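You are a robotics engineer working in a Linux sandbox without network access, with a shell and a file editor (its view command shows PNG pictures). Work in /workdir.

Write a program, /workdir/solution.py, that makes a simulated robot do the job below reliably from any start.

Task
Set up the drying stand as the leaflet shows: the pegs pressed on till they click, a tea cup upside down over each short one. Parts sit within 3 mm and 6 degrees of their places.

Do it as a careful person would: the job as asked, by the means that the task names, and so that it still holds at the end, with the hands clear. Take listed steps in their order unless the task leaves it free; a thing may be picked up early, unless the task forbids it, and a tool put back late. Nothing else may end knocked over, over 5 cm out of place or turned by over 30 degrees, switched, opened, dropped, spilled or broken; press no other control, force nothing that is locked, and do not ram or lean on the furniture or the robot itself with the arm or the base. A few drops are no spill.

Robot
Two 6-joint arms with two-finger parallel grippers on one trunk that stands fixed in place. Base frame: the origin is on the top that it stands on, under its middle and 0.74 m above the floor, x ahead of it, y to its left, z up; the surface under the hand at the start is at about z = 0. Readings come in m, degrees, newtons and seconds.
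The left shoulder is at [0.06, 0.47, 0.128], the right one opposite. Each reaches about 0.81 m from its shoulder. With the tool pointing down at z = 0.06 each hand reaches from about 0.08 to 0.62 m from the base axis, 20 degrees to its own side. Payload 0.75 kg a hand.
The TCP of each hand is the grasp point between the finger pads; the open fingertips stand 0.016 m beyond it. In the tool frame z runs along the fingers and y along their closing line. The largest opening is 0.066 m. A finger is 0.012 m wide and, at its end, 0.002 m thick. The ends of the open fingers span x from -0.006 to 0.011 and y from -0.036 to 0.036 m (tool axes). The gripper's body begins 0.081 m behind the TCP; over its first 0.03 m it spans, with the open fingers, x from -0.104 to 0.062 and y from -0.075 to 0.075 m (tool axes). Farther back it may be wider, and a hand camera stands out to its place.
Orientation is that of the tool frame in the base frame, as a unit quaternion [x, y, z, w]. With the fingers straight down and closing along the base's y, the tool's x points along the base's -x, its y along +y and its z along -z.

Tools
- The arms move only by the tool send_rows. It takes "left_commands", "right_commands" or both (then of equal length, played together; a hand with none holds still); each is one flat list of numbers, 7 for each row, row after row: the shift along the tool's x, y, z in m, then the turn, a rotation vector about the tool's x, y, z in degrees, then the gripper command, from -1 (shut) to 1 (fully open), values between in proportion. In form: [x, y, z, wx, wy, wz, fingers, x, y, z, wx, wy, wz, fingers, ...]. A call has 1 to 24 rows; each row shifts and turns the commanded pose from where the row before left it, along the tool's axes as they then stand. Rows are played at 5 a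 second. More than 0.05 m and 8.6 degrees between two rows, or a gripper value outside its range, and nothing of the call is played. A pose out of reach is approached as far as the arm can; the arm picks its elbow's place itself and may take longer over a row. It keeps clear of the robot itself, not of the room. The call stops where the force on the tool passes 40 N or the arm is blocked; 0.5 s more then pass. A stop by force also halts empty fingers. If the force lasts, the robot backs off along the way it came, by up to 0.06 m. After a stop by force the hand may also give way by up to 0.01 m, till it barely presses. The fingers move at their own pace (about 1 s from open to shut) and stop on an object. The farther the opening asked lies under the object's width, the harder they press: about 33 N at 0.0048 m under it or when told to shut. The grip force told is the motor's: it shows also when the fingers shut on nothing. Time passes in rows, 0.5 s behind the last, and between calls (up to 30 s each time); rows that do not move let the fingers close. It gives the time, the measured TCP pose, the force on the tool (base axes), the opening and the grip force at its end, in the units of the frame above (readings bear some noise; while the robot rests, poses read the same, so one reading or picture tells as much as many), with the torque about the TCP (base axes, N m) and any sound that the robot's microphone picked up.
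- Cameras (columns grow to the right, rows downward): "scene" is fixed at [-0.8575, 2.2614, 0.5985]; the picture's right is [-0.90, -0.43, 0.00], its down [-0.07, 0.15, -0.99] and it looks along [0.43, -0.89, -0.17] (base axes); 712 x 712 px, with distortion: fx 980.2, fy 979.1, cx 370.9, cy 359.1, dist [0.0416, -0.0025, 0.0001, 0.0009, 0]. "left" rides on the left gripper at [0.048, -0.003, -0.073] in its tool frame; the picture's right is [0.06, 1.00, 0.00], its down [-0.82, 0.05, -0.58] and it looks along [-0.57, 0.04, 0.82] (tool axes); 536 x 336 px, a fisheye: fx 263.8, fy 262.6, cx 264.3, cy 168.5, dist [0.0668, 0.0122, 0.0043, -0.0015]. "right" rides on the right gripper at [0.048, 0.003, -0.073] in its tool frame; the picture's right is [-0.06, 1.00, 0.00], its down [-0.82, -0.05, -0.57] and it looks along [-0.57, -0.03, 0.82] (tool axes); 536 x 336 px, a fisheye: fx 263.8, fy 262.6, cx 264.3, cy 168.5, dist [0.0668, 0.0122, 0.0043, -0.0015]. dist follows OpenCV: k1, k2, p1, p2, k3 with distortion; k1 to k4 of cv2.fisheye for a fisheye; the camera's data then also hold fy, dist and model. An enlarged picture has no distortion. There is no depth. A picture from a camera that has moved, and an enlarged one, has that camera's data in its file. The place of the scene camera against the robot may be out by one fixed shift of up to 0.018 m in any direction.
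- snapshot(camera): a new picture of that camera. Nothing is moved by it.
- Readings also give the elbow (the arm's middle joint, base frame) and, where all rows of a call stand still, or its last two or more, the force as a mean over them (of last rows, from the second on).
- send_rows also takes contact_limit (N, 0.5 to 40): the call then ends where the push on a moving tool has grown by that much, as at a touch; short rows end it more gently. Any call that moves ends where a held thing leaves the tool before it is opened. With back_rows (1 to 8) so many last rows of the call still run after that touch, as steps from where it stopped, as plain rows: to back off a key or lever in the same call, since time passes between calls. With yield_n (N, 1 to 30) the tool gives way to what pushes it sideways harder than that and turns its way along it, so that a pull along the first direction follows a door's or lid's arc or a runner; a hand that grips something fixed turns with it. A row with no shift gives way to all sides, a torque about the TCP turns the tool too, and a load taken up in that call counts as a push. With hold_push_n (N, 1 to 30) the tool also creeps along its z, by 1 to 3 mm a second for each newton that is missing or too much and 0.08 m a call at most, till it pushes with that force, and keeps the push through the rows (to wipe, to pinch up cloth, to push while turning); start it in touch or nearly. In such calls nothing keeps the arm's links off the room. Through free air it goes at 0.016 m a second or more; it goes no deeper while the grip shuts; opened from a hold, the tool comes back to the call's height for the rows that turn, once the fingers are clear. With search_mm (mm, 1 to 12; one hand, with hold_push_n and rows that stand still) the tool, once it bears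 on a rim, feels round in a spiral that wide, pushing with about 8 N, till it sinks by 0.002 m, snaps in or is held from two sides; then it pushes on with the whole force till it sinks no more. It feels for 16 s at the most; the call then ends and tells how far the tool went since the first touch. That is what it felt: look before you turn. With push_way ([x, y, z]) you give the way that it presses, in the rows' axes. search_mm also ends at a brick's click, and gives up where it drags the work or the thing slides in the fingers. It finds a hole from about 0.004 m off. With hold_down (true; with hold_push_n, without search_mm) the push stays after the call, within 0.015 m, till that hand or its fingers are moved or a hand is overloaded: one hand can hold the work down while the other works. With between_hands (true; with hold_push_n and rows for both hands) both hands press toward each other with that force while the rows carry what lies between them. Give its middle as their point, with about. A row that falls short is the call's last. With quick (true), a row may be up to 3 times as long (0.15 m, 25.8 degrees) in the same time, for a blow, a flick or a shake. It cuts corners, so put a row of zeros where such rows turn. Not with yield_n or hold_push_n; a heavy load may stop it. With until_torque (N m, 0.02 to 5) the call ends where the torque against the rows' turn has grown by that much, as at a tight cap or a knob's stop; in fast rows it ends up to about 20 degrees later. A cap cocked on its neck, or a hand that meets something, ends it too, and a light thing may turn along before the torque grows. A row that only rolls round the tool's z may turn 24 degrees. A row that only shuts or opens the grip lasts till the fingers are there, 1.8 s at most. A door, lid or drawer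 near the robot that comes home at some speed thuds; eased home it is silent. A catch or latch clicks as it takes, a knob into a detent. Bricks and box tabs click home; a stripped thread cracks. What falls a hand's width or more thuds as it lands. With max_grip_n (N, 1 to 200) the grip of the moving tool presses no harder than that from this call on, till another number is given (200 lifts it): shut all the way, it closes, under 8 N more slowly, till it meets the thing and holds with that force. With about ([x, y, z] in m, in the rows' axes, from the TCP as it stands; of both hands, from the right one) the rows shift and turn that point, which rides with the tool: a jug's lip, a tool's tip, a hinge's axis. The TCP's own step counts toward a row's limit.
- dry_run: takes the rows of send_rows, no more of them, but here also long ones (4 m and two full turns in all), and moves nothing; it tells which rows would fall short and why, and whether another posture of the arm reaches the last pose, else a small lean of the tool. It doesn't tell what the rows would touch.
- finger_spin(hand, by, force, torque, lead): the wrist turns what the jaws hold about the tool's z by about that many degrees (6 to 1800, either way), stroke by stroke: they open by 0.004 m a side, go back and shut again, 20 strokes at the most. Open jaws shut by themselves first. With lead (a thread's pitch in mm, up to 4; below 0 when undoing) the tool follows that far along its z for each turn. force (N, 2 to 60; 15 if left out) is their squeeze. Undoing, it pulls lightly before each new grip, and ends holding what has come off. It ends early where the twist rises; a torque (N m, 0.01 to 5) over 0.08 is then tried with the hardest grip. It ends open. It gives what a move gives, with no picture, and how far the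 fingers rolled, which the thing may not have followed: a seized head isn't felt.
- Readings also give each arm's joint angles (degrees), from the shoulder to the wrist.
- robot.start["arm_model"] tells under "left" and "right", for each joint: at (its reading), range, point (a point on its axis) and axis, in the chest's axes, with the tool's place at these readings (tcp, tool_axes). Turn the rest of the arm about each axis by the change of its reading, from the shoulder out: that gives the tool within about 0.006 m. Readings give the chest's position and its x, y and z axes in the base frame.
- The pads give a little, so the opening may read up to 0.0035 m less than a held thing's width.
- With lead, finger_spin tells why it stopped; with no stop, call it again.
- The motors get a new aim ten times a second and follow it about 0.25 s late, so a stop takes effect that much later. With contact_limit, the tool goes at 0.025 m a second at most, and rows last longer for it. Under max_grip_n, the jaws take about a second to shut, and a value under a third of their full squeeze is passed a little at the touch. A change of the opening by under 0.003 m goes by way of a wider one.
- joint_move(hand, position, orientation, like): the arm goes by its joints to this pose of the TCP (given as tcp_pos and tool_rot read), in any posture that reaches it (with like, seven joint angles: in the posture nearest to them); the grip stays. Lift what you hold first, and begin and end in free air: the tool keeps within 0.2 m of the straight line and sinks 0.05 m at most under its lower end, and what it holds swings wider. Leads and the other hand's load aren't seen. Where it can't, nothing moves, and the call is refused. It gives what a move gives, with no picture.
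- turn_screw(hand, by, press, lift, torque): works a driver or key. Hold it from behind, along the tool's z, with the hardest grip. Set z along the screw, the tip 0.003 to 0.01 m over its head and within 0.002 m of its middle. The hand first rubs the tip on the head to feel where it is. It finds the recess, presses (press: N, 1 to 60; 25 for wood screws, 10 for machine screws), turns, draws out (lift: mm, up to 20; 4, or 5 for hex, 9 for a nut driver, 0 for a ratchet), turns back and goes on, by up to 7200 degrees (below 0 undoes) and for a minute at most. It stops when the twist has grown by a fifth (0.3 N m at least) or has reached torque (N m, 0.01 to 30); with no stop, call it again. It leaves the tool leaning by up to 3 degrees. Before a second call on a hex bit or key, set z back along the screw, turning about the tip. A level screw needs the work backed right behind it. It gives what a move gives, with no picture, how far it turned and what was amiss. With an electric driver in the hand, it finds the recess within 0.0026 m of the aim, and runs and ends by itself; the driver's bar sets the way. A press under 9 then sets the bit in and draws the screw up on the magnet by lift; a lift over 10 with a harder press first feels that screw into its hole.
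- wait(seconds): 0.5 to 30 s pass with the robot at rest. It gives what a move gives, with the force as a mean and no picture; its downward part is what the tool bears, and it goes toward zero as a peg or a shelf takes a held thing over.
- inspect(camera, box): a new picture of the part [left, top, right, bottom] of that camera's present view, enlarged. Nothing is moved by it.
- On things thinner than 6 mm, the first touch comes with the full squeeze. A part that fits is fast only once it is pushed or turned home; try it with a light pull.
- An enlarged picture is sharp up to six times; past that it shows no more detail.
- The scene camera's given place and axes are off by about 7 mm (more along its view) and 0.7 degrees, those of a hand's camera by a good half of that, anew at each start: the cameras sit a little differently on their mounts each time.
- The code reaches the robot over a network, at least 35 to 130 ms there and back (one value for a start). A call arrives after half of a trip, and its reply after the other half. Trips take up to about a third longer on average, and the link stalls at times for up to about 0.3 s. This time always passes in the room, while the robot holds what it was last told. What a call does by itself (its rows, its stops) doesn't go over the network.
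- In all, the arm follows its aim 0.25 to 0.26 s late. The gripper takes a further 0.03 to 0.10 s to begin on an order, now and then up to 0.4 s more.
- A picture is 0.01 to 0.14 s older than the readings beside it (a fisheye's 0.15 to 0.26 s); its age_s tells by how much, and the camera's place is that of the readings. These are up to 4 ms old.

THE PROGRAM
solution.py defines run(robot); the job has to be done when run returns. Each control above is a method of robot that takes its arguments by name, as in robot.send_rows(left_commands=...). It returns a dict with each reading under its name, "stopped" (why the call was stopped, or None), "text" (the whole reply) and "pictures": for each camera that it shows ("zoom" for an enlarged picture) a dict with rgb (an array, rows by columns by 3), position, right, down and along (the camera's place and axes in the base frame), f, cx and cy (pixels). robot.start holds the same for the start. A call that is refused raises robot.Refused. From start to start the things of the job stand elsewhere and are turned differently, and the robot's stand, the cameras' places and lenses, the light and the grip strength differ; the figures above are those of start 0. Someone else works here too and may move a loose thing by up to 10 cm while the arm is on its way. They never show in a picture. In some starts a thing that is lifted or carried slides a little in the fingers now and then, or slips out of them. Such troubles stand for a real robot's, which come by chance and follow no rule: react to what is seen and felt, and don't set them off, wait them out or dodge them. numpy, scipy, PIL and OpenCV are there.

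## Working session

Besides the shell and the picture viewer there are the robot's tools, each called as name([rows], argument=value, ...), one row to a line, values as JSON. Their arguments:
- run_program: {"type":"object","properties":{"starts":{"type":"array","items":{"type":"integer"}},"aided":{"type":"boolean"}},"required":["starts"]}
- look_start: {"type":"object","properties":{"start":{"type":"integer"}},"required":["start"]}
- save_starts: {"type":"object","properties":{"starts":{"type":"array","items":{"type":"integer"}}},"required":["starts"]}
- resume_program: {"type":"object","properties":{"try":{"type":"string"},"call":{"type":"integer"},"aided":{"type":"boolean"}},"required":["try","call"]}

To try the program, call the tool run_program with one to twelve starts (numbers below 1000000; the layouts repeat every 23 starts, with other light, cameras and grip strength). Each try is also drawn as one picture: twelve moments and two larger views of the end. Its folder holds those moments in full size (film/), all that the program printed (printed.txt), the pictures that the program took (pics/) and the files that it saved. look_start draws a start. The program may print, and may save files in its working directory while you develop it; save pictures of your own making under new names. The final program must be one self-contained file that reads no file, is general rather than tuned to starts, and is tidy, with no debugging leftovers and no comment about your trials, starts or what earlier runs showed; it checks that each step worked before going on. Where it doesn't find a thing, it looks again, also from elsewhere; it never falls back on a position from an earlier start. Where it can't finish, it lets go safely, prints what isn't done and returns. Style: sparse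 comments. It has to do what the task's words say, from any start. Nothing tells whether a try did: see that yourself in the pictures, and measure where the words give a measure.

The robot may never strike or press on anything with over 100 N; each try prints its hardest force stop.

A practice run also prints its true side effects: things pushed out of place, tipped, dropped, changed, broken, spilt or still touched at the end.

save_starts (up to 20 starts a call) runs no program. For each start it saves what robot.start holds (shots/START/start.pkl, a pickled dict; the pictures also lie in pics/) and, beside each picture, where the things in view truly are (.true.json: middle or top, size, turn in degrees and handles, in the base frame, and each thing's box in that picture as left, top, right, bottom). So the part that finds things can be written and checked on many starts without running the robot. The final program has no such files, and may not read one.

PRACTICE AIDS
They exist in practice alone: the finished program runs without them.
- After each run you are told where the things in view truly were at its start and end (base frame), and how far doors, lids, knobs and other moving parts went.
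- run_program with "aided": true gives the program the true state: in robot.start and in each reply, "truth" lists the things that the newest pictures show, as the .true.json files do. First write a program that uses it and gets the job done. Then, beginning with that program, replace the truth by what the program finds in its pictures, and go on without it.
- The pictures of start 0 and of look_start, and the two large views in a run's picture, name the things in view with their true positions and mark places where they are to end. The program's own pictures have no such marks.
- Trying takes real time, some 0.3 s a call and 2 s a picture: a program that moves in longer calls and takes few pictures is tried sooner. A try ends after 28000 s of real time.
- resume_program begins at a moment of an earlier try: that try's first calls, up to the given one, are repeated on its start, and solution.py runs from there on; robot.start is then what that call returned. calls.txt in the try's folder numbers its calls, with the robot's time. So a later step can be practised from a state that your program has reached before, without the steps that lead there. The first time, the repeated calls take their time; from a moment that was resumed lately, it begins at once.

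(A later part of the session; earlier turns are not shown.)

View /workdir/tmp/a.png

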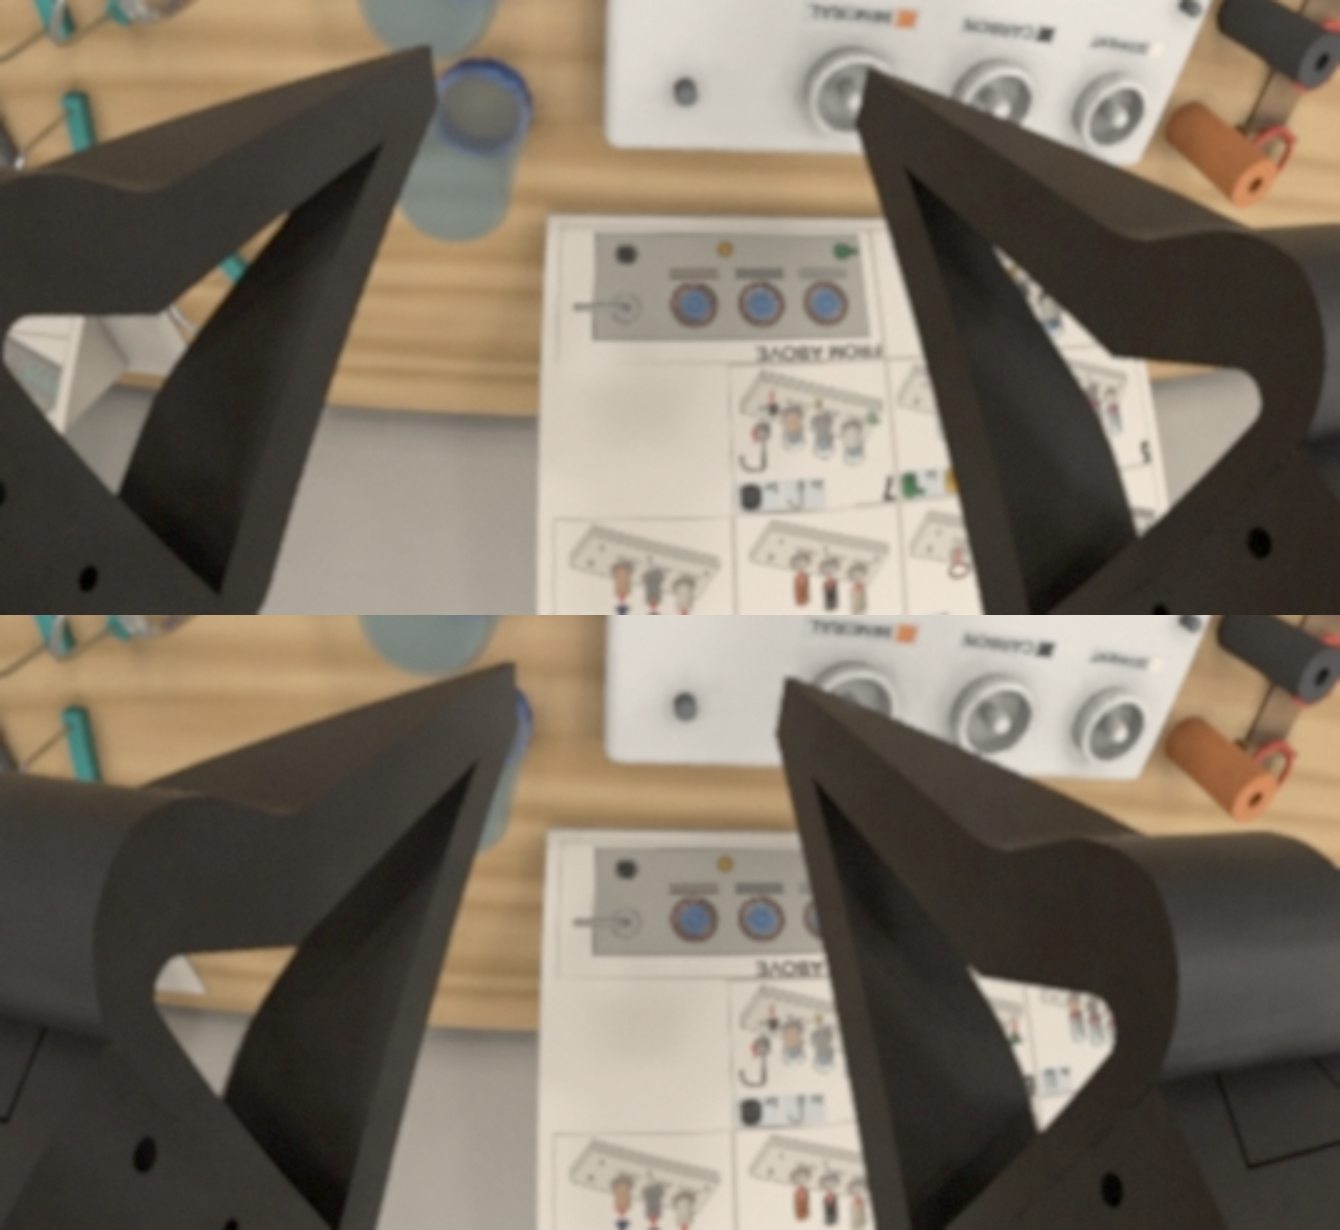

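```bash
cd /workdir; ls -la . src dev tmp runs; cat src/10_geometry.py src/20_view.py
```

```text
.:
total 92
drwxr-xr-x  9 agent agent 4096 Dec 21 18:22 .
drwxr-xr-x 22 root  root  4096 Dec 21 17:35 ..
drwxr-xr-x  2 agent agent 4096 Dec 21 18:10 dev
-rw-r--r--  1 agent agent  723 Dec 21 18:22 load.py
-rw-r--r--  1 agent agent  816 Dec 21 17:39 montage.py
drwxr-xr-x  2 agent agent 4096 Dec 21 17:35 pics
-rw-r--r--  1 agent agent  921 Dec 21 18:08 plot.py
drwxr-xr-x  8 agent agent 4096 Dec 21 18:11 runs
drwxr-xr-x 25 agent agent 4096 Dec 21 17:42 shots
-rw-r--r--  1 agent agent 8176 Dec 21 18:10 solution.py
drwxr-xr-x  2 agent agent 4096 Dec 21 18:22 src
drwxr-xr-x  3 agent agent 4096 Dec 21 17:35 start0
-rw-r--r--  1 agent agent  717 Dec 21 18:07 t1.py
-rw-r--r--  1 agent agent 1560 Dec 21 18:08 t2.py
-rw-r--r--  1 agent agent 2337 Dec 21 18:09 t3.py
-rw-r--r--  1 agent agent 1317 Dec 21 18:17 t4.py
-rw-r--r--  1 agent agent 1383 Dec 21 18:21 t5.py
-rw-r--r--  1 agent agent 1607 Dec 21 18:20 t6.py
-rw-r--r--  1 agent agent 3682 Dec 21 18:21 t7.py
-rw-r--r--  1 agent agent 1649 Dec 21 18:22 t8.py
drwxr-xr-x  2 agent agent 4096 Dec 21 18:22 tmp

dev:
total 40
drwxr-xr-x 2 agent agent 4096 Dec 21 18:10 .
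drwxr-xr-x 9 agent agent 4096 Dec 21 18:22 ..
-rw-r--r-- 1 agent agent 2460 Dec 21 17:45 base.py
-rw-r--r-- 1 agent agent 2456 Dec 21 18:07 cam.py
-rw-r--r-- 1 agent agent  887 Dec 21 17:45 e1.py
-rw-r--r-- 1 agent agent 1264 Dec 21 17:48 e2.py
-rw-r--r-- 1 agent agent 1919 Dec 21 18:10 e3.py
-rw-r--r-- 1 agent agent 1341 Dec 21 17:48 kin.py
-rw-r--r-- 1 agent agent 4693 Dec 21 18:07 slab0.py

runs:
total 32
drwxr-xr-x 8 agent agent 4096 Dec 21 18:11 .
drwxr-xr-x 9 agent agent 4096 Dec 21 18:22 ..
drwxr-xr-x 3 agent agent 4096 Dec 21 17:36 001_start0
drwxr-xr-x 4 agent agent 4096 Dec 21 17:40 003_start10
drwxr-xr-x 4 agent agent 4096 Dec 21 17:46 005_start1
drwxr-xr-x 4 agent agent 4096 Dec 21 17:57 006_start1
drwxr-xr-x 4 agent agent 4096 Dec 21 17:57 006_start7
drwxr-xr-x 4 agent agent 4096 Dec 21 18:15 007_start1

src:
total 36
drwxr-xr-x 2 agent agent 4096 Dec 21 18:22 .
drwxr-xr-x 9 agent agent 4096 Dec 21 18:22 ..
-rw-r--r-- 1 agent agent 3526 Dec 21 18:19 10_geometry.py
-rw-r--r-- 1 agent agent 8418 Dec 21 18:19 20_view.py
-rw-r--r-- 1 agent agent 5850 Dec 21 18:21 30_slab.py
-rw-r--r-- 1 agent agent 3114 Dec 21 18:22 40_calibration.py

tmp:
total 42224
drwxr-xr-x 2 agent agent     4096 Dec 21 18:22 .
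drwxr-xr-x 9 agent agent     4096 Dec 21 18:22 ..
-rw-r--r-- 1 agent agent  1529939 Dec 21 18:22 a.png
-rw-r--r-- 1 agent agent  1727513 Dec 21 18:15 b.png
-rw-r--r-- 1 agent agent   121892 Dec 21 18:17 c.png
-rw-r--r-- 1 agent agent     1146 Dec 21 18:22 cal.pkl
-rw-r--r-- 1 agent agent  2215469 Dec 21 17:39 m_hand.png
-rw-r--r-- 1 agent agent  2598395 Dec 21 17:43 m_scene.png
-rw-r--r-- 1 agent agent   467280 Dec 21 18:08 poses.pkl
-rw-r--r-- 1 agent agent 26401309 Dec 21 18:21 poses2.pkl
-rw-r--r-- 1 agent agent    14085 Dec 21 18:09 q1left.pkl
-rw-r--r-- 1 agent agent    13701 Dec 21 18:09 q1right.pkl
-rw-r--r-- 1 agent agent    13701 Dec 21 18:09 q7left.pkl
-rw-r--r-- 1 agent agent    13125 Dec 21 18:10 q7right.pkl
-rw-r--r-- 1 agent agent  3011532 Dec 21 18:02 tr1.png
-rw-r--r-- 1 agent agent  2948414 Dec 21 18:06 tr7.png
-rw-r--r-- 1 agent agent  1059045 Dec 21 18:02 track1.pkl
-rw-r--r-- 1 agent agent  1059045 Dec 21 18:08 track7.pkl
import cv2
import numpy as np
from scipy.spatial.transform import Rotation

MM = 0.001
DEG = np.pi / 180
UP = np.array([0.0, 0.0, 1.0])
HANDS = ("left", "right")


def rot(vector):
    return cv2.Rodrigues(np.asarray(vector, float))[0]


def rotvec(matrix):
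    return Rotation.from_matrix(matrix).as_rotvec()


def rot_x(a):
    c, s = np.cos(a), np.sin(a)
    return np.array([[1, 0, 0], [0, c, -s], [0, s, c]])


def rot_y(a):
    c, s = np.cos(a), np.sin(a)
    return np.array([[c, 0, s], [0, 1, 0], [-s, 0, c]])


def rot_z(a):
    c, s = np.cos(a), np.sin(a)
    return np.array([[c, -s, 0], [s, c, 0], [0, 0, 1]])


def wrap(angle, period=2 * np.pi):
    return (angle + period / 2) % period - period / 2


def norm(v):
    return float(np.linalg.norm(v))


class Pose:
    def __init__(self, p=(0, 0, 0), R=None):
        self.p = np.array(p, float)
        self.R = np.eye(3) if R is None else R

    def __mul__(self, other):
        return Pose(self.p + self.R @ other.p, self.R @ other.R)

    def __call__(self, points):
        return np.asarray(points) @ self.R.T + self.p

    def inv(self):
        return Pose(-self.R.T @ self.p, self.R.T)

    def moved(self, x=0.0, y=0.0, z=0.0):
        return Pose(self.p + (x, y, z), self.R)

    def plus(self, d):
        return Pose(self.p + d[:3], rot(d[3:]) @ self.R)

    def minus(self, other):
        return np.r_[self.p - other.p, rotvec(self.R @ other.R.T)]

    @property
    def yaw(self):
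        return np.arctan2(self.R[1, 0], self.R[0, 0])

    @property
    def tilt(self):
        return np.arccos(np.clip(self.R[2, 2], -1, 1))


def standing(x, y, yaw=0.0, z=0.0):
    return Pose((x, y, z), rot_z(yaw))


def tool_axes(heading, lean=0.0, roll=0.0):
    """Fingers down, the camera looking toward heading, the tips leaning that way."""
    return rot_z(heading) @ rot_y(-lean) @ rot_x(roll) @ np.diag([-1.0, 1.0, -1.0])


# ---------------------------------------------------------------- kinematics

UPPER_ARM = np.array([0.05955, 0.0, 0.3])
FOREARM = 0.3
WRIST_TO_TCP = 0.1997
LINK_TO_TOOL = np.array([[0, 0, 1.0], [0, 1, 0], [-1, 0, 0]])
FULL_REACH = norm(UPPER_ARM) + FOREARM


def chain(shoulder, q):
    """The tool's pose, and a point on and the direction of each joint's axis."""
    waist = rot_z(q[0])
    upper = waist @ rot_y(q[1])
    fore = upper @ rot_y(q[2])
    elbow = shoulder + upper @ UPPER_ARM
    wrist = elbow + fore[:, 0] * FOREARM
    hand = fore @ rot_x(q[3]) @ rot_y(q[4])
    tool = Pose(wrist + hand[:, 0] * WRIST_TO_TCP, hand @ rot_x(q[5]) @ LINK_TO_TOOL)
    points = np.array([shoulder, shoulder, elbow, wrist, wrist, wrist])
    axes = np.array([UP, upper[:, 1], upper[:, 1], fore[:, 0], hand[:, 1], hand[:, 0]])
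    return tool, points, axes


def stretch(shoulder, tool):
    return norm(tool.p - tool.R[:, 2] * WRIST_TO_TCP - shoulder)


def joints_for(shoulder, tool):
    link = tool.R @ LINK_TO_TOOL.T
    w = tool.p - link[:, 0] * WRIST_TO_TCP - shoulder
    a, r = norm(UPPER_ARM), np.hypot(w[0], w[1])
    d = min(norm(w), FULL_REACH - 1e-5)
    rise = np.arctan2(w[2], r) + np.arccos(np.clip((a * a + d * d - FOREARM**2) / (2 * a * d), -1, 1))
    q0 = np.arctan2(w[1], w[0])
    q1 = np.arctan2(UPPER_ARM[2], UPPER_ARM[0]) - rise
    q2 = -np.arctan2(w[2] - a * np.sin(rise), r - a * np.cos(rise)) - q1
    m = (rot_z(q0) @ rot_y(q1 + q2)).T @ link
    return np.array([q0, q1, q2, np.arctan2(m[1, 0], -m[2, 0]),
                     np.arccos(np.clip(m[0, 0], -1, 1)), np.arctan2(m[0, 1], m[0, 2])])


# ------------------------------------------------------------------ pictures

WOOD = np.array([130.0, 110.0, 80.0])


def white_balance(pictures):
    """Channel gains that give the table top its usual colour."""
    f = np.vstack([p["rgb"][::2, ::2].reshape(-1, 3) for p in pictures]).astype("f4")
    r, g, b = f.T
    wood = f[(r > 1.3 * b) & (r > 45) & (g < r) & (g > 1.1 * b) & (r < 1.5 * g)]
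    if len(wood) < 200:
        return np.ones(3)
    return WOOD / (np.median(wood / wood[:, 1:2], 0) * np.median(wood[:, 1]))


def camera_reading(picture):
    axes = np.array([picture["right"], picture["down"], picture["along"]], float).T
    return Pose(picture["position"], Rotation.from_matrix(axes).as_matrix())


def sample(image, uv):
    uv = uv.astype("f4")
    flat = uv.ndim == 2
    out = cv2.remap(image, uv[None] if flat else uv, None, cv2.INTER_LINEAR, borderMode=cv2.BORDER_REPLICATE)
    return out[0] if flat else out


def ramp(x, zero, one):
    return np.clip((x - zero) / (one - zero), 0, 1)


class View:
    """A white-balanced picture with its lens and the camera's pose."""

    def __init__(self, picture, gain, pose):
        self.rgb = (picture["rgb"] * gain).astype("f4")
        self.size = np.array(self.rgb.shape[1::-1])
        self.focal = np.array([picture["f"], picture.get("fy", picture["f"])])
        self.centre = np.array([picture["cx"], picture["cy"]])
        self.fisheye = picture.get("model") == "fisheye"
        self.k = np.array(picture["dist"], float) if self.fisheye else None
        self.pose = pose
        self.hidden = np.zeros(self.rgb.shape[:2], np.uint8)
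        self._maps = {}

    def _bend(self, t):
        s, k = t * t, self.k
        return 1 + s * (k[0] + s * (k[1] + s * (k[2] + s * k[3])))

    def lens(self, q):
        if self.fisheye:
            r = np.hypot(q[..., 0], q[..., 1]) + 1e-12
            t = np.minimum(np.arctan2(r, q[..., 2]), 1.6)
            return q[..., :2] * (t * self._bend(t) / r)[..., None] * self.focal + self.centre
        return q[..., :2] / np.maximum(q[..., 2:], 1e-3) * self.focal + self.centre

    def project(self, points):
        return self.lens((points - self.pose.p) @ self.pose.R)

    def rays(self, uv):
        m = (np.asarray(uv, float) - self.centre) / self.focal
        t = r = np.linalg.norm(m, axis=-1, keepdims=True) + 1e-12
        if not self.fisheye:
            return np.concatenate([m, np.ones_like(r)], -1) @ self.pose.R.T
        for _ in range(12):
            t = r / self._bend(t)
        return np.concatenate([m / r * np.sin(t), np.cos(t)], -1) @ self.pose.R.T

    def on_level(self, uv, z):
        d = self.rays(uv)
        return self.pose.p + d * ((z - self.pose.p[2]) / np.minimum(d[..., 2:], -1e-6))

    def inside(self, uv, margin=2):
        return ((uv > margin) & (uv < self.size - 1 - margin)).all(-1)

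    def visible(self, uv, margin=2):
        return self.inside(uv, margin) & (sample(self.hidden, uv) == 0)

    def paint(self, pieces, pose, grow=0, onto=None):
        """Mask of convex pieces standing at pose."""
        mask = np.zeros_like(self.hidden)
        to_camera = self.pose.inv() * pose
        for piece in pieces:
            q = to_camera(piece)
            if q[:, 2].max() < 0.01:
                continue
            ring = q[hull_of(q)[0]]
            steps = np.linspace(0, 1, 7 if len(ring) < 24 else 2)[:-1, None]
            line = ring[:, None] + (np.roll(ring, -1, 0) - ring)[:, None] * steps
            uv = np.clip(self.lens(line.reshape(-1, 3)), -20000, 20000)
            cv2.fillPoly(mask, [np.round(uv * 8).astype(np.int32)], 1, shift=3)
        if grow:
            mask = cv2.dilate(mask, np.ones((2 * grow + 1, 2 * grow + 1), np.uint8))
        return mask if onto is None else mask | onto

    def colour(self, name):
        """How much each pixel looks like that material, from 0 to 1."""
        if not self._maps:
            f = cv2.GaussianBlur(self.rgb, (0, 0), 0.7) + 3
            self._maps.update(red=np.log(f[..., 0] / f[..., 1]), blue=np.log(f[..., 2] / f[..., 1]),
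                              light=f[..., 1].copy(), gray=f.mean(2))
        if name not in self._maps:
            red, blue, light = (self._maps[k] for k in ("red", "blue", "light"))
            self._maps[name] = MATERIALS[name](red, blue, light).astype("f4")
        return self._maps[name]


MATERIALS = {
    "green": lambda r, b, l: ramp(r, 0.02, -0.12) * ramp(r, -0.75, -0.55) * ramp(b, -0.02, -0.1) * ramp(l, 25, 38),
    "teal": lambda r, b, l: ramp(r, -0.25, -0.6) * ramp(b, -0.25, -0.15) * ramp(b, 0.3, 0.2) * ramp(l, 20, 30),
    "orange": lambda r, b, l: ramp(r, 0.35, 0.55) * ramp(b, -0.45, -0.65),
    "white": lambda r, b, l: ramp(b - r, -0.36, -0.18) * ramp(r, -0.25, -0.15) * ramp(l - 150 * np.clip(b, 0, 1), 58, 80),
    "stone": lambda r, b, l: ramp(b - r, -0.12, 0.05) * ramp(r, -0.35, -0.25) * ramp(l, 24, 34) * ramp(l, 125, 105),
    "wood": lambda r, b, l: ramp(b - r, -0.22, -0.36) * ramp(r, 0.0, 0.08) * ramp(r, 0.5, 0.4) * ramp(l, 25, 35),
}


def hull_of(q, toward=None):
    """Indices of the outline of camera-frame points, and all of them on a plane that faces the camera."""
    z = q.mean(0) if toward is None else toward
    z = z / norm(z)
    x = np.array([z[2], 0, -z[0]]) / (np.hypot(z[0], z[2]) + 1e-9)
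    y = np.array([z[1] * x[2], z[2] * x[0] - z[0] * x[2], -z[1] * x[0]])
    flat = np.stack([q @ x, q @ y], -1) / np.maximum(q @ z, 1e-3)[:, None]
    return cv2.convexHull(flat.astype("f4"), returnPoints=False)[:, 0], flat


def outline(pieces, to_camera, count):
    """Points on the silhouette of a union of convex pieces, with their tangents."""
    toward = to_camera(np.vstack(pieces).mean(0))
    rings = []
    for piece in pieces:
        index, flat = hull_of(to_camera(piece), toward)
        a = flat[index]
        edge = np.roll(a, -1, 0) - a
        rings.append((piece[index], a, edge, np.linalg.norm(edge, axis=1) + 1e-12))
    whole = np.vstack([ring[1] for ring in rings]).astype("f4")
    step = cv2.arcLength(cv2.convexHull(whole), True) / count
    points, tangents = [], []
    for i, (corner, a, edge, length) in enumerate(rings):
        ends = np.cumsum(length)
        s = np.arange(step / 2, ends[-1], step)
        k = np.searchsorted(ends, s)
        t = (1 - (ends[k] - s) / length[k])[:, None]
        out = edge[k][:, ::-1] * (1, -1) / length[k, None]
        probe = a[k] + edge[k] * t + out * step * 0.05
        free = np.ones(len(s), bool)
        for j, (_, b, other, _) in enumerate(rings):
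            if j != i:
                d = probe[:, None] - b
                free &= (other[:, 0] * d[..., 1] - other[:, 1] * d[..., 0]).min(1) < 0
        along = (np.roll(corner, -1, 0) - corner)[k]
        points.append((corner[k] + along * t)[free])
        tangents.append((along / np.linalg.norm(along, axis=1, keepdims=True))[free])
    return np.vstack(points), np.vstack(tangents)


def edge_frames(view, to_camera, points, tangents):
    """Pixels of edge points, with the edge's direction and its outward normal there."""
    uv = view.lens(to_camera(points))
    t = view.lens(to_camera(points + tangents * 1e-4)) - uv
    t /= np.linalg.norm(t, axis=1, keepdims=True) + 1e-12
    return uv, t, t[:, ::-1] * (1, -1)


def profiles(image, uv, t, n, offsets):
    line = uv[:, None] + n[:, None] * offsets[..., None]
    return sum(sample(image, line + t[:, None] * k) for k in (-1, 0, 1)) / 3


def best_peak(score, offsets):
    i = np.clip(score.argmax(1), 1, score.shape[1] - 2)
    rows = np.arange(len(score))
    a, b, c = score[rows, i - 1], score[rows, i], score[rows, i + 1]
    fine = np.clip(0.5 * (a - c) / np.minimum(a - 2 * b + c, -1e-6), -1, 1)
    return offsets[i] + fine * (offsets[1] - offsets[0]), np.where((b >= a) & (b >= c), b, 0)


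def solve_pose(residuals, pose, prior, prior_info, rounds=4):
    """Robust Gauss-Newton on a pose; residuals come in standard deviations."""
    for _ in range(rounds):
        r = residuals(pose)
        jac = np.array([residuals(pose.plus(d)) - r for d in np.eye(6) * 1e-6]).T / 1e-6
        w = 1 / (1 + (r / 1.5) ** 2)
        info = jac.T @ (jac * w[:, None])
        pose = pose.plus(-np.linalg.solve(info + prior_info, jac.T @ (w * r) + prior_info @ pose.minus(prior)))
    return pose, info, residuals(pose)


def spread(*sigmas):
    return np.diag(1 / np.square(np.array(sigmas, float)))
```

```bash
cd /workdir; cat src/30_slab.py src/40_calibration.py load.py dev/base.py dev/e2.py dev/e3.py
```

```text
# ------------------------------------------------------------------ the slab

SLAB_HALF = (0.09, 0.16)
SLAB_TOP = 0.02
SLAB_ROUND = 0.003
FRAME_TOP = 0.0297
STUD_TOP = 0.032
STUDS = [(0.048, 0.117 - 0.078 * i) for i in range(4)]
TALL_STUD = (-0.042, -0.122)
HOOP_FRAMES = [(-0.042, 0.128 - 0.036 * i) for i in range(4)]
HOLDER_FRAME = (-0.042, -0.046)
FRAMES = [(*c, 0.035, 0.011) for c in HOOP_FRAMES] + [(*HOLDER_FRAME, 0.038, 0.031)]


def rectangle(x, y, a, b, z, step, inset):
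    """Points along a rectangle's sides and their outward normals."""
    points, normals = [], []
    for s in (1, -1):
        for t in np.linspace(inset - a, a - inset, 2 + int(2 * (a - inset) / step)):
            points.append((x + t, y + s * b, z))
            normals.append((0, s, 0))
        for t in np.linspace(inset - b, b - inset, 2 + int(2 * (b - inset) / step)):
            points.append((x + s * a, y + t, z))
            normals.append((s, 0, 0))
    return np.array(points), np.array(normals, float)


RIMS, RIM_NORMALS = (np.vstack(v) for v in zip(*(rectangle(*f, FRAME_TOP, 0.007, 0.007) for f in FRAMES)))
EDGES, EDGE_NORMALS = rectangle(0, 0, *np.subtract(SLAB_HALF, SLAB_ROUND), SLAB_TOP - SLAB_ROUND, 0.006, 0.008)


def spot_slab(view):
    """A rough pose of the slab from the pattern of its white frames, and how well it matches."""
    cell = 0.002
    xs, ys = np.arange(0.1, 0.7, cell), np.arange(-0.55, 0.3, cell)
    grid = np.stack(np.broadcast_arrays(xs[:, None], ys[None], FRAME_TOP), -1)
    uv = view.project(grid)
    seen = view.visible(uv)
    gray = sample(view.colour("gray"), uv)
    stone = cv2.blur(sample(view.colour("stone"), uv) * seen, (11, 11))
    ridge = ramp(gray - cv2.morphologyEx(gray, cv2.MORPH_OPEN, np.ones((5, 5))), 5, 45) * seen * (stone > 0.3)
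    ridge = cv2.GaussianBlur(ridge.astype("f4"), (0, 0), 1)
    wood = (sample(view.colour("wood"), uv) * seen).astype("f4")
    signs = np.array([(1, 1), (1, -1), (-1, -1), (-1, 1)])
    best = (-np.inf,)
    for yaw in np.arange(-21, 22, 3) * DEG:
        for scale in (0.94, 1.0, 1.06):
            def corners(x, y, a, b):
                p = (signs * (a, b) + (x, y)) @ rot_z(yaw)[:2, :2].T * scale / cell
                return [np.round((p[:, ::-1] + (100, 75)) * 16).astype(np.int32)]
            lines, body = np.zeros((2, 150, 200), "f4")
            for frame in FRAMES:
                cv2.polylines(lines, corners(*frame), True, 1, 1, shift=4)
            cv2.fillPoly(body, corners(0, 0, *SLAB_HALF), 1, shift=4)
            lines = cv2.GaussianBlur(lines, (0, 0), 1)
            lines -= cv2.GaussianBlur(lines, (0, 0), 4)
            score = (cv2.matchTemplate(ridge, lines, cv2.TM_CCORR) / scale
                     - 0.01 * cv2.matchTemplate(wood, body, cv2.TM_CCORR))
            _, top, _, (j, i) = cv2.minMaxLoc(score)
            if top > best[0]:
                best = (top, standing(xs[i + 75], ys[j + 100], yaw), scale)
    top, slab, scale = best
    seen_at = view.project(slab(RIMS * (scale, scale, 1)))
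    keep = view.inside(seen_at)
    start = slab.inv() * view.pose
    camera = solve_pose(lambda c: (view.lens(c.inv()(RIMS[keep])) - seen_at[keep]).ravel() / 10, start, start,
                        spread(1, 1, 1, 0.03, 0.03, 0.03))[0]
    return camera, top


def slab_marks(view, camera, reach):
    """The frames' rims and the slab's far edges in the picture: model points, pixels and normals."""
    to_camera = camera.inv()
    offsets = np.arange(-reach, reach + 0.01, 0.5)[None]
    gray = view.colour("gray")
    uv, t, n = edge_frames(view, to_camera, RIMS, np.cross(UP, RIM_NORMALS))
    width = np.abs(((view.lens(to_camera(RIMS + RIM_NORMALS * 0.003)) - uv) * n).sum(1))
    width = np.maximum(width, 2.5)[:, None]
    top = sum(profiles(gray, uv, t, n, offsets + width * k) for k in (-0.2, 0, 0.2)) / 3
    a, b = (profiles(gray, uv, t, n, offsets + width * k) for k in (-0.9, 0.9))
    shift, height = best_peak(top - (a + b) / 2, offsets[0])
    at = uv + n * shift[:, None]
    sides = np.maximum(sample(gray, at + n * width), sample(gray, at - n * width))
    good = (height > 14) & (sample(gray, at) > sides + 8) & view.visible(at, 4) & (sample(view.colour("white"), at) > 0.5)
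    marks = [(RIMS[good], at[good], n[good])]

    ray = EDGES - camera.p
    ahead = (ray * EDGE_NORMALS).sum(1, keepdims=True)
    touch = EDGE_NORMALS * -ray[:, 2:] + UP * ahead
    points = EDGES + SLAB_ROUND * touch / np.linalg.norm(touch, axis=1, keepdims=True)
    uv, t, n = edge_frames(view, to_camera, points, np.cross(EDGE_NORMALS, UP))
    n *= np.sign(((view.lens(to_camera(points + EDGE_NORMALS * 1e-3)) - uv) * n).sum(1, keepdims=True))
    warm = view.rgb[..., 0] - 0.5 * view.rgb[..., 2]
    shift, height = best_peak(profiles(warm, uv, t, n, offsets + 1) - profiles(warm, uv, t, n, offsets - 1), offsets[0])
    at = uv + n * shift[:, None]
    good = ((height > 6) & (ahead[:, 0] > 0.005) & view.visible(at, 5)
            & (sample(view.colour("stone"), at - 4 * n) > 0.5) & (sample(view.colour("wood"), at + 3.5 * n) > 0.5))
    marks.append((points[good], at[good], n[good]))
    return [np.vstack(v) for v in zip(*marks)]


def track_slab(view, prior, prior_info, reaches=(6, 4, 2.5, 2)):
    """The camera's pose in the slab's frame, the picture's information on it and the number of marks that fit."""
    camera, info, fitting = prior, np.zeros((6, 6)), 0
    for reach in reaches:
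        points, at, n = slab_marks(view, camera, reach)
        if len(points) < 8:
            return prior, np.zeros((6, 6)), 0
        sigma = max(0.4, reach / 5)
        camera, info, r = solve_pose(lambda c: ((view.lens(c.inv()(points)) - at) * n).sum(1) / sigma,
                                     camera, prior, prior_info, 3)
        fitting = int((np.abs(r) < 1.5).sum())
    return camera, info, fitting


# --------------------------------------------------------------- calibration

ARM_SPREAD = np.r_[np.array([2, 1, 1, 3, 3, 3]) * DEG, [3 * MM] * 3, [0.4 * DEG] * 3,
                   1 * MM, 1 * MM, 1.5 * MM, 0.25 * DEG, 0.25 * DEG]
READING_NOISE = np.diag(np.square([0.25 * MM] * 3 + [0.06 * DEG] * 3))


class Kinematics:
    """One arm's true geometry: joint zeros, the camera's mount and the seat of its base."""

    def __init__(self, shoulder, mount):
        self.shoulder = shoulder
        self.given_mount = mount
        self.set(np.zeros(len(ARM_SPREAD)))

    def set(self, errors):
        self.errors = errors
        self.zeros = errors[:6]
        self.mount = self.given_mount.plus(errors[6:12])
        tip = rot((*errors[15:17], 0))
        self.base = Pose(self.shoulder + errors[12:15] - tip @ self.shoulder, tip)

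    def tool(self, q):
        return self.base * chain(self.shoulder, q + self.zeros)[0]

    def camera(self, q):
        return self.tool(q) * self.mount

    def joints(self, tool):
        return joints_for(self.shoulder, self.base.inv() * tool) - self.zeros

    def joints_of(self, picture):
        return joints_for(self.shoulder, camera_reading(picture) * self.given_mount.inv())


class Calibration:
    """Fits both arms' errors and the slab's pose to the hand cameras' sightings of the slab."""

    def __init__(self, kinematics):
        self.kinematics = kinematics
        self.sightings = []
        self.slab = None

    def add(self, hand, q, camera, info):
        if self.slab is None:
            rough = self.kinematics[hand].camera(q) * camera.inv()
            self.slab = standing(*rough.p[:2], rough.yaw)
        self.sightings.append((hand, q, camera, np.linalg.inv(np.linalg.inv(info + np.eye(6)) + READING_NOISE)))

    def _set(self, x):
        n = len(ARM_SPREAD)
        for i, hand in enumerate(HANDS):
            self.kinematics[hand].set(x[i * n:(i + 1) * n])
        self.slab = standing(*x[-3:])

    def _misfits(self, x):
        self._set(x)
        to_slab = self.slab.inv()
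        return np.array([(to_slab * self.kinematics[hand].camera(q)).minus(camera)
                         for hand, q, camera, _ in self.sightings])

    def solve(self):
        """Returns each sighting's misfit as a chi-square."""
        x = np.r_[(*(self.kinematics[hand].errors for hand in HANDS), self.slab.p[:2], self.slab.yaw)]
        prior = np.diag(np.r_[np.tile(ARM_SPREAD, 2) ** -2, 0, 0, 0])
        weights = np.array([s[3] for s in self.sightings])
        for softness in (1e6, 1e4, 300, 30, 30):
            r = self._misfits(x)
            jac = np.stack([self._misfits(x + d) - r for d in np.eye(len(x)) * 1e-6], -1) / 1e-6
            chi = np.einsum("ni,nij,nj->n", r, weights, r)
            weighted = np.einsum("nik,nij->nkj", jac, weights / (1 + chi / softness)[:, None, None])
            normal = np.einsum("nkj,njl->kl", weighted, jac) + prior
            x = x - np.linalg.solve(normal, np.einsum("nkj,nj->k", weighted, r) + prior @ x)
        r = self._misfits(x)
        return np.einsum("ni,nij,nj->n", r, weights, r)


import glob, pickle, os, sys, time, json
for _f in sorted(glob.glob('/workdir/src/*.py')): exec(compile(open(_f).read(),_f,'exec'))
from montage import montage
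np.set_printoptions(precision=2,suppress=True,linewidth=170)
SH={'left':np.array([0.06,0.47,0.128]),'right':np.array([0.06,-0.47,0.128])}
def bgr(v): return np.clip(v.rgb[...,::-1],0,255).astype(np.uint8).copy()
def dots(im,uv,col=(0,0,255),r=0.8):
    for u in uv:
        if np.all(np.abs(u)<5000): cv2.circle(im,tuple(np.round(u*16).astype(int)),int(r*16),col,-1,cv2.LINE_AA,4)
    return im
MO={'left':Pose([0.04769,-0.00333,-0.07374],rot(np.radians([-28.039,-26.5,83.698]))),'right':Pose([0.04785,0.00287,-0.07302],rot(np.radians([-26.84,-28.573,90.281])))}
import numpy as np, pickle, os, time
from scipy.spatial.transform import Rotation as Rot
DOWN=np.diag([-1.,1.,-1.])
SH={'left':np.array([0.06,0.47,0.128]),'right':np.array([0.06,-0.47,0.128])}
def rz(d): return Rot.from_euler('z',d,degrees=True).as_matrix()
def ry(d): return Rot.from_euler('y',d,degrees=True).as_matrix()
def rx(d): return Rot.from_euler('x',d,degrees=True).as_matrix()
def tool(yaw=0,lean=0,roll=0): return rz(yaw)@ry(-lean)@rx(roll)@DOWN
class Dev:
    def __init__(s,robot):
        s.r=robot; s.last=robot.start; s.log=[]; s.cmd={}; s.g={}
        for h in SH:
            s.cmd[h]=s.pose(h); s.g[h]=1.0
        s.rec('start',robot.start)
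    def pose(s,h): return np.array(s.last[h+'_tcp_pos']),Rot.from_quat(s.last[h+'_tool_rot']).as_matrix()
    def rec(s,tag,r,**kw):
        d={k:v for k,v in r.items() if k!='pictures'}
        d['pics']={c:{k:v for k,v in p.items()} for c,p in r.get('pictures',{}).items()} if tag.startswith('pic') else {}
        d['tag']=tag; d['cmd']={h:(p.copy(),R.copy()) for h,(p,R) in s.cmd.items()}; d.update(kw)
        d['state']={k:v for k,v in s.last.items() if k not in('pictures','text','truth')}
        s.log.append(d)
    def go(s,h,p=None,R=None,g=None,step=0.03,astep=8.0,hold=0,tag='go',**kw):
        p0,R0=s.cmd[h]; p=p0 if p is None else np.array(p,float); R=R0 if R is None else R
        if g is not None: s.g[h]=g
        rv=Rot.from_matrix(R0.T@R).as_rotvec(degrees=True)
        n=int(max(1,np.ceil(np.linalg.norm(p-p0)/step-1e-9),np.ceil(np.linalg.norm(rv)/astep-1e-9)))
        rows=[]; Rc=R0
        for i in range(n):
            rows.append([*(Rc.T@(p-p0)/n),*(rv/n),s.g[h]]); Rc=Rc@Rot.from_rotvec(rv/n,degrees=True).as_matrix()
        rows+=[[0]*6+[s.g[h]]]*hold
        s.cmd[h]=(p,R)
        for i in range(0,len(rows),24):
            r=s.r.send_rows(**{h+'_commands':[float(x) for row in rows[i:i+24] for x in row]},**kw)
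            s.last=r; s.rec(tag,r,hand=h)
            if r['stopped']: print('STOP',r['stopped']); break
        return r
    def err(s,h):
        p,R=s.pose(h); pc,Rc=s.cmd[h]
        return 'dp %s dr %s F %s'%(np.round((p-pc)*1e3,1),np.round(Rot.from_matrix(R@Rc.T).as_rotvec(degrees=True),1),s.last[h+'_contact_force'])
    def pic(s,c,box=None,tag=''):
        r=s.r.snapshot(camera=c) if box is None else s.r.inspect(camera=c,box=box)
        s.rec('pic'+tag,r,cam=c); return r
    def save(s,name='log.pkl'): pickle.dump(s.log,open(name,'wb'))
def run(robot):
    d=Dev(robot); rng=np.random.default_rng(1)
    S=np.array([0.385,-0.13])
    park={'left':[0.3,0.42,0.26],'right':[0.3,-0.47,0.26]}
    d.go('left',park['left']); d.go('right',park['right'])
    for h in ('right','left'):
        for g in (1,0.2,-0.6,-1,1):
            d.go(h,g=g,hold=3); d.pic(h,tag='finger')
        n=0
        while n<36:
            az=np.degrees(np.arctan2(S[1]-SH[h][1],S[0]-SH[h][0]))
            yaw=az+rng.uniform(-80,80); lean=rng.uniform(-10,30); roll=rng.uniform(-15,15)
            z=rng.uniform(0.15,0.3); R=tool(yaw,lean,roll)
            look=R@np.array([-0.35,0,0.94])
            p=np.array([*(S+rng.uniform(-0.06,0.06,2)),0.02])-look*(z-0.02)/-look[2]
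            q=ik(h,p,R)
            if q is None or q[2]<-1.0 or abs(q[3])>0.7 or q[4]<0.4 or q[4]>2.1 or p[0]>0.41 or p[0]<0.17 or (p[0]-SH[h][0])**2+(p[1]-SH[h][1])**2<0.04: continue
            if (p+R@np.array([-0.104,0,-0.08]))[0]>0.52: continue
            n+=1
            d.go(h,p,R,hold=2); d.pic(h,tag='cal')
            if n%3==0:
                for k in range(3):
                    q=q+rng.uniform(-1,1,6)*np.radians([1,1,1,2,2,2])
                    d.go(h,*fk(h,q),hold=1); d.pic(h,tag='cal2')
        d.go(h,park[h],DOWN)
    d.save()
def run(robot):
    d=Dev(robot)
    park={'left':[0.3,0.42,0.26],'right':[0.3,-0.47,0.26]}
    d.go('left',park['left']); d.go('right',park['right'])
    h='right'
    for p,R in (([0.42,-0.07,0.16],tool(45,10)),([0.33,-0.3,0.16],tool(0,0))):
        d.go(h,p,R); q0=ik(h,*d.cmd[h]); amp=np.radians([0.1,0.2,0.2,0.15,0.15,0.15]); k=0
        for sg,n in ((1,12),(-1,16),(1,16),(-1,12)):
            for i in range(n):
                k+=sg; d.go(h,*fk(h,q0+amp*k),tag='stair')
            for i in range(2): d.go(h,tag='stair',hold=4)
    d.go(h,park[h],DOWN)
    T={t['name']+str(i):t for i,t in enumerate(robot.start['truth'])}
    def closeup(h,name,yaws,back,z,lean=0,size=110):
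        t=T[name]; c=np.array(t['centre'])
        for yaw in yaws:
            R=tool(yaw,lean); p=np.array([c[0]-back*np.cos(np.radians(yaw)),c[1]-back*np.sin(np.radians(yaw)),z])
            if ik(h,p,R) is None: print('no',name,yaw); continue
            d.go(h,p,R,hold=3); r=d.pic(h,tag=name)
            v=View(r['pictures'][h]); u=v.proj(c)
            d.pic(h,[int(u[0]-size/2),int(max(0,u[1]-size/2)),int(u[0]+size/2),int(max(0,u[1]-size/2)+size)],tag=name)
    print(list(T))
    closeup('right','spoon holder9',(-42,3,48),0.06,0.15,size=150)
    closeup('right','spoon holder9',(-42,48),-0.01,0.15,size=150)
    closeup('right','small tea cup1',(0,60),0.13,0.15)
    closeup('right','short peg12',(0,60),0.13,0.15,size=80)
    closeup('right','tall flask peg15',(90,),0.02,0.17,size=150)
    closeup('right','tall flask peg15',(170,),0.14,0.17,size=150)
    T['stud']={'centre':[0.346,-0.245,0.028]}
    closeup('right','stud',(0,70),0.12,0.15,size=80)
    closeup('right','stud',(0,),0.0,0.09,size=80)
    d.go('right',[0.33,-0.3,0.2]); d.go('right',park['right'],DOWN)
    closeup('left','teal divider10',(-54,-10,36,-144),0.1,0.15,size=150)
    closeup('left','saucer hoop4',(-70,-25,20),0.1,0.15,size=130)
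    d.save()
```

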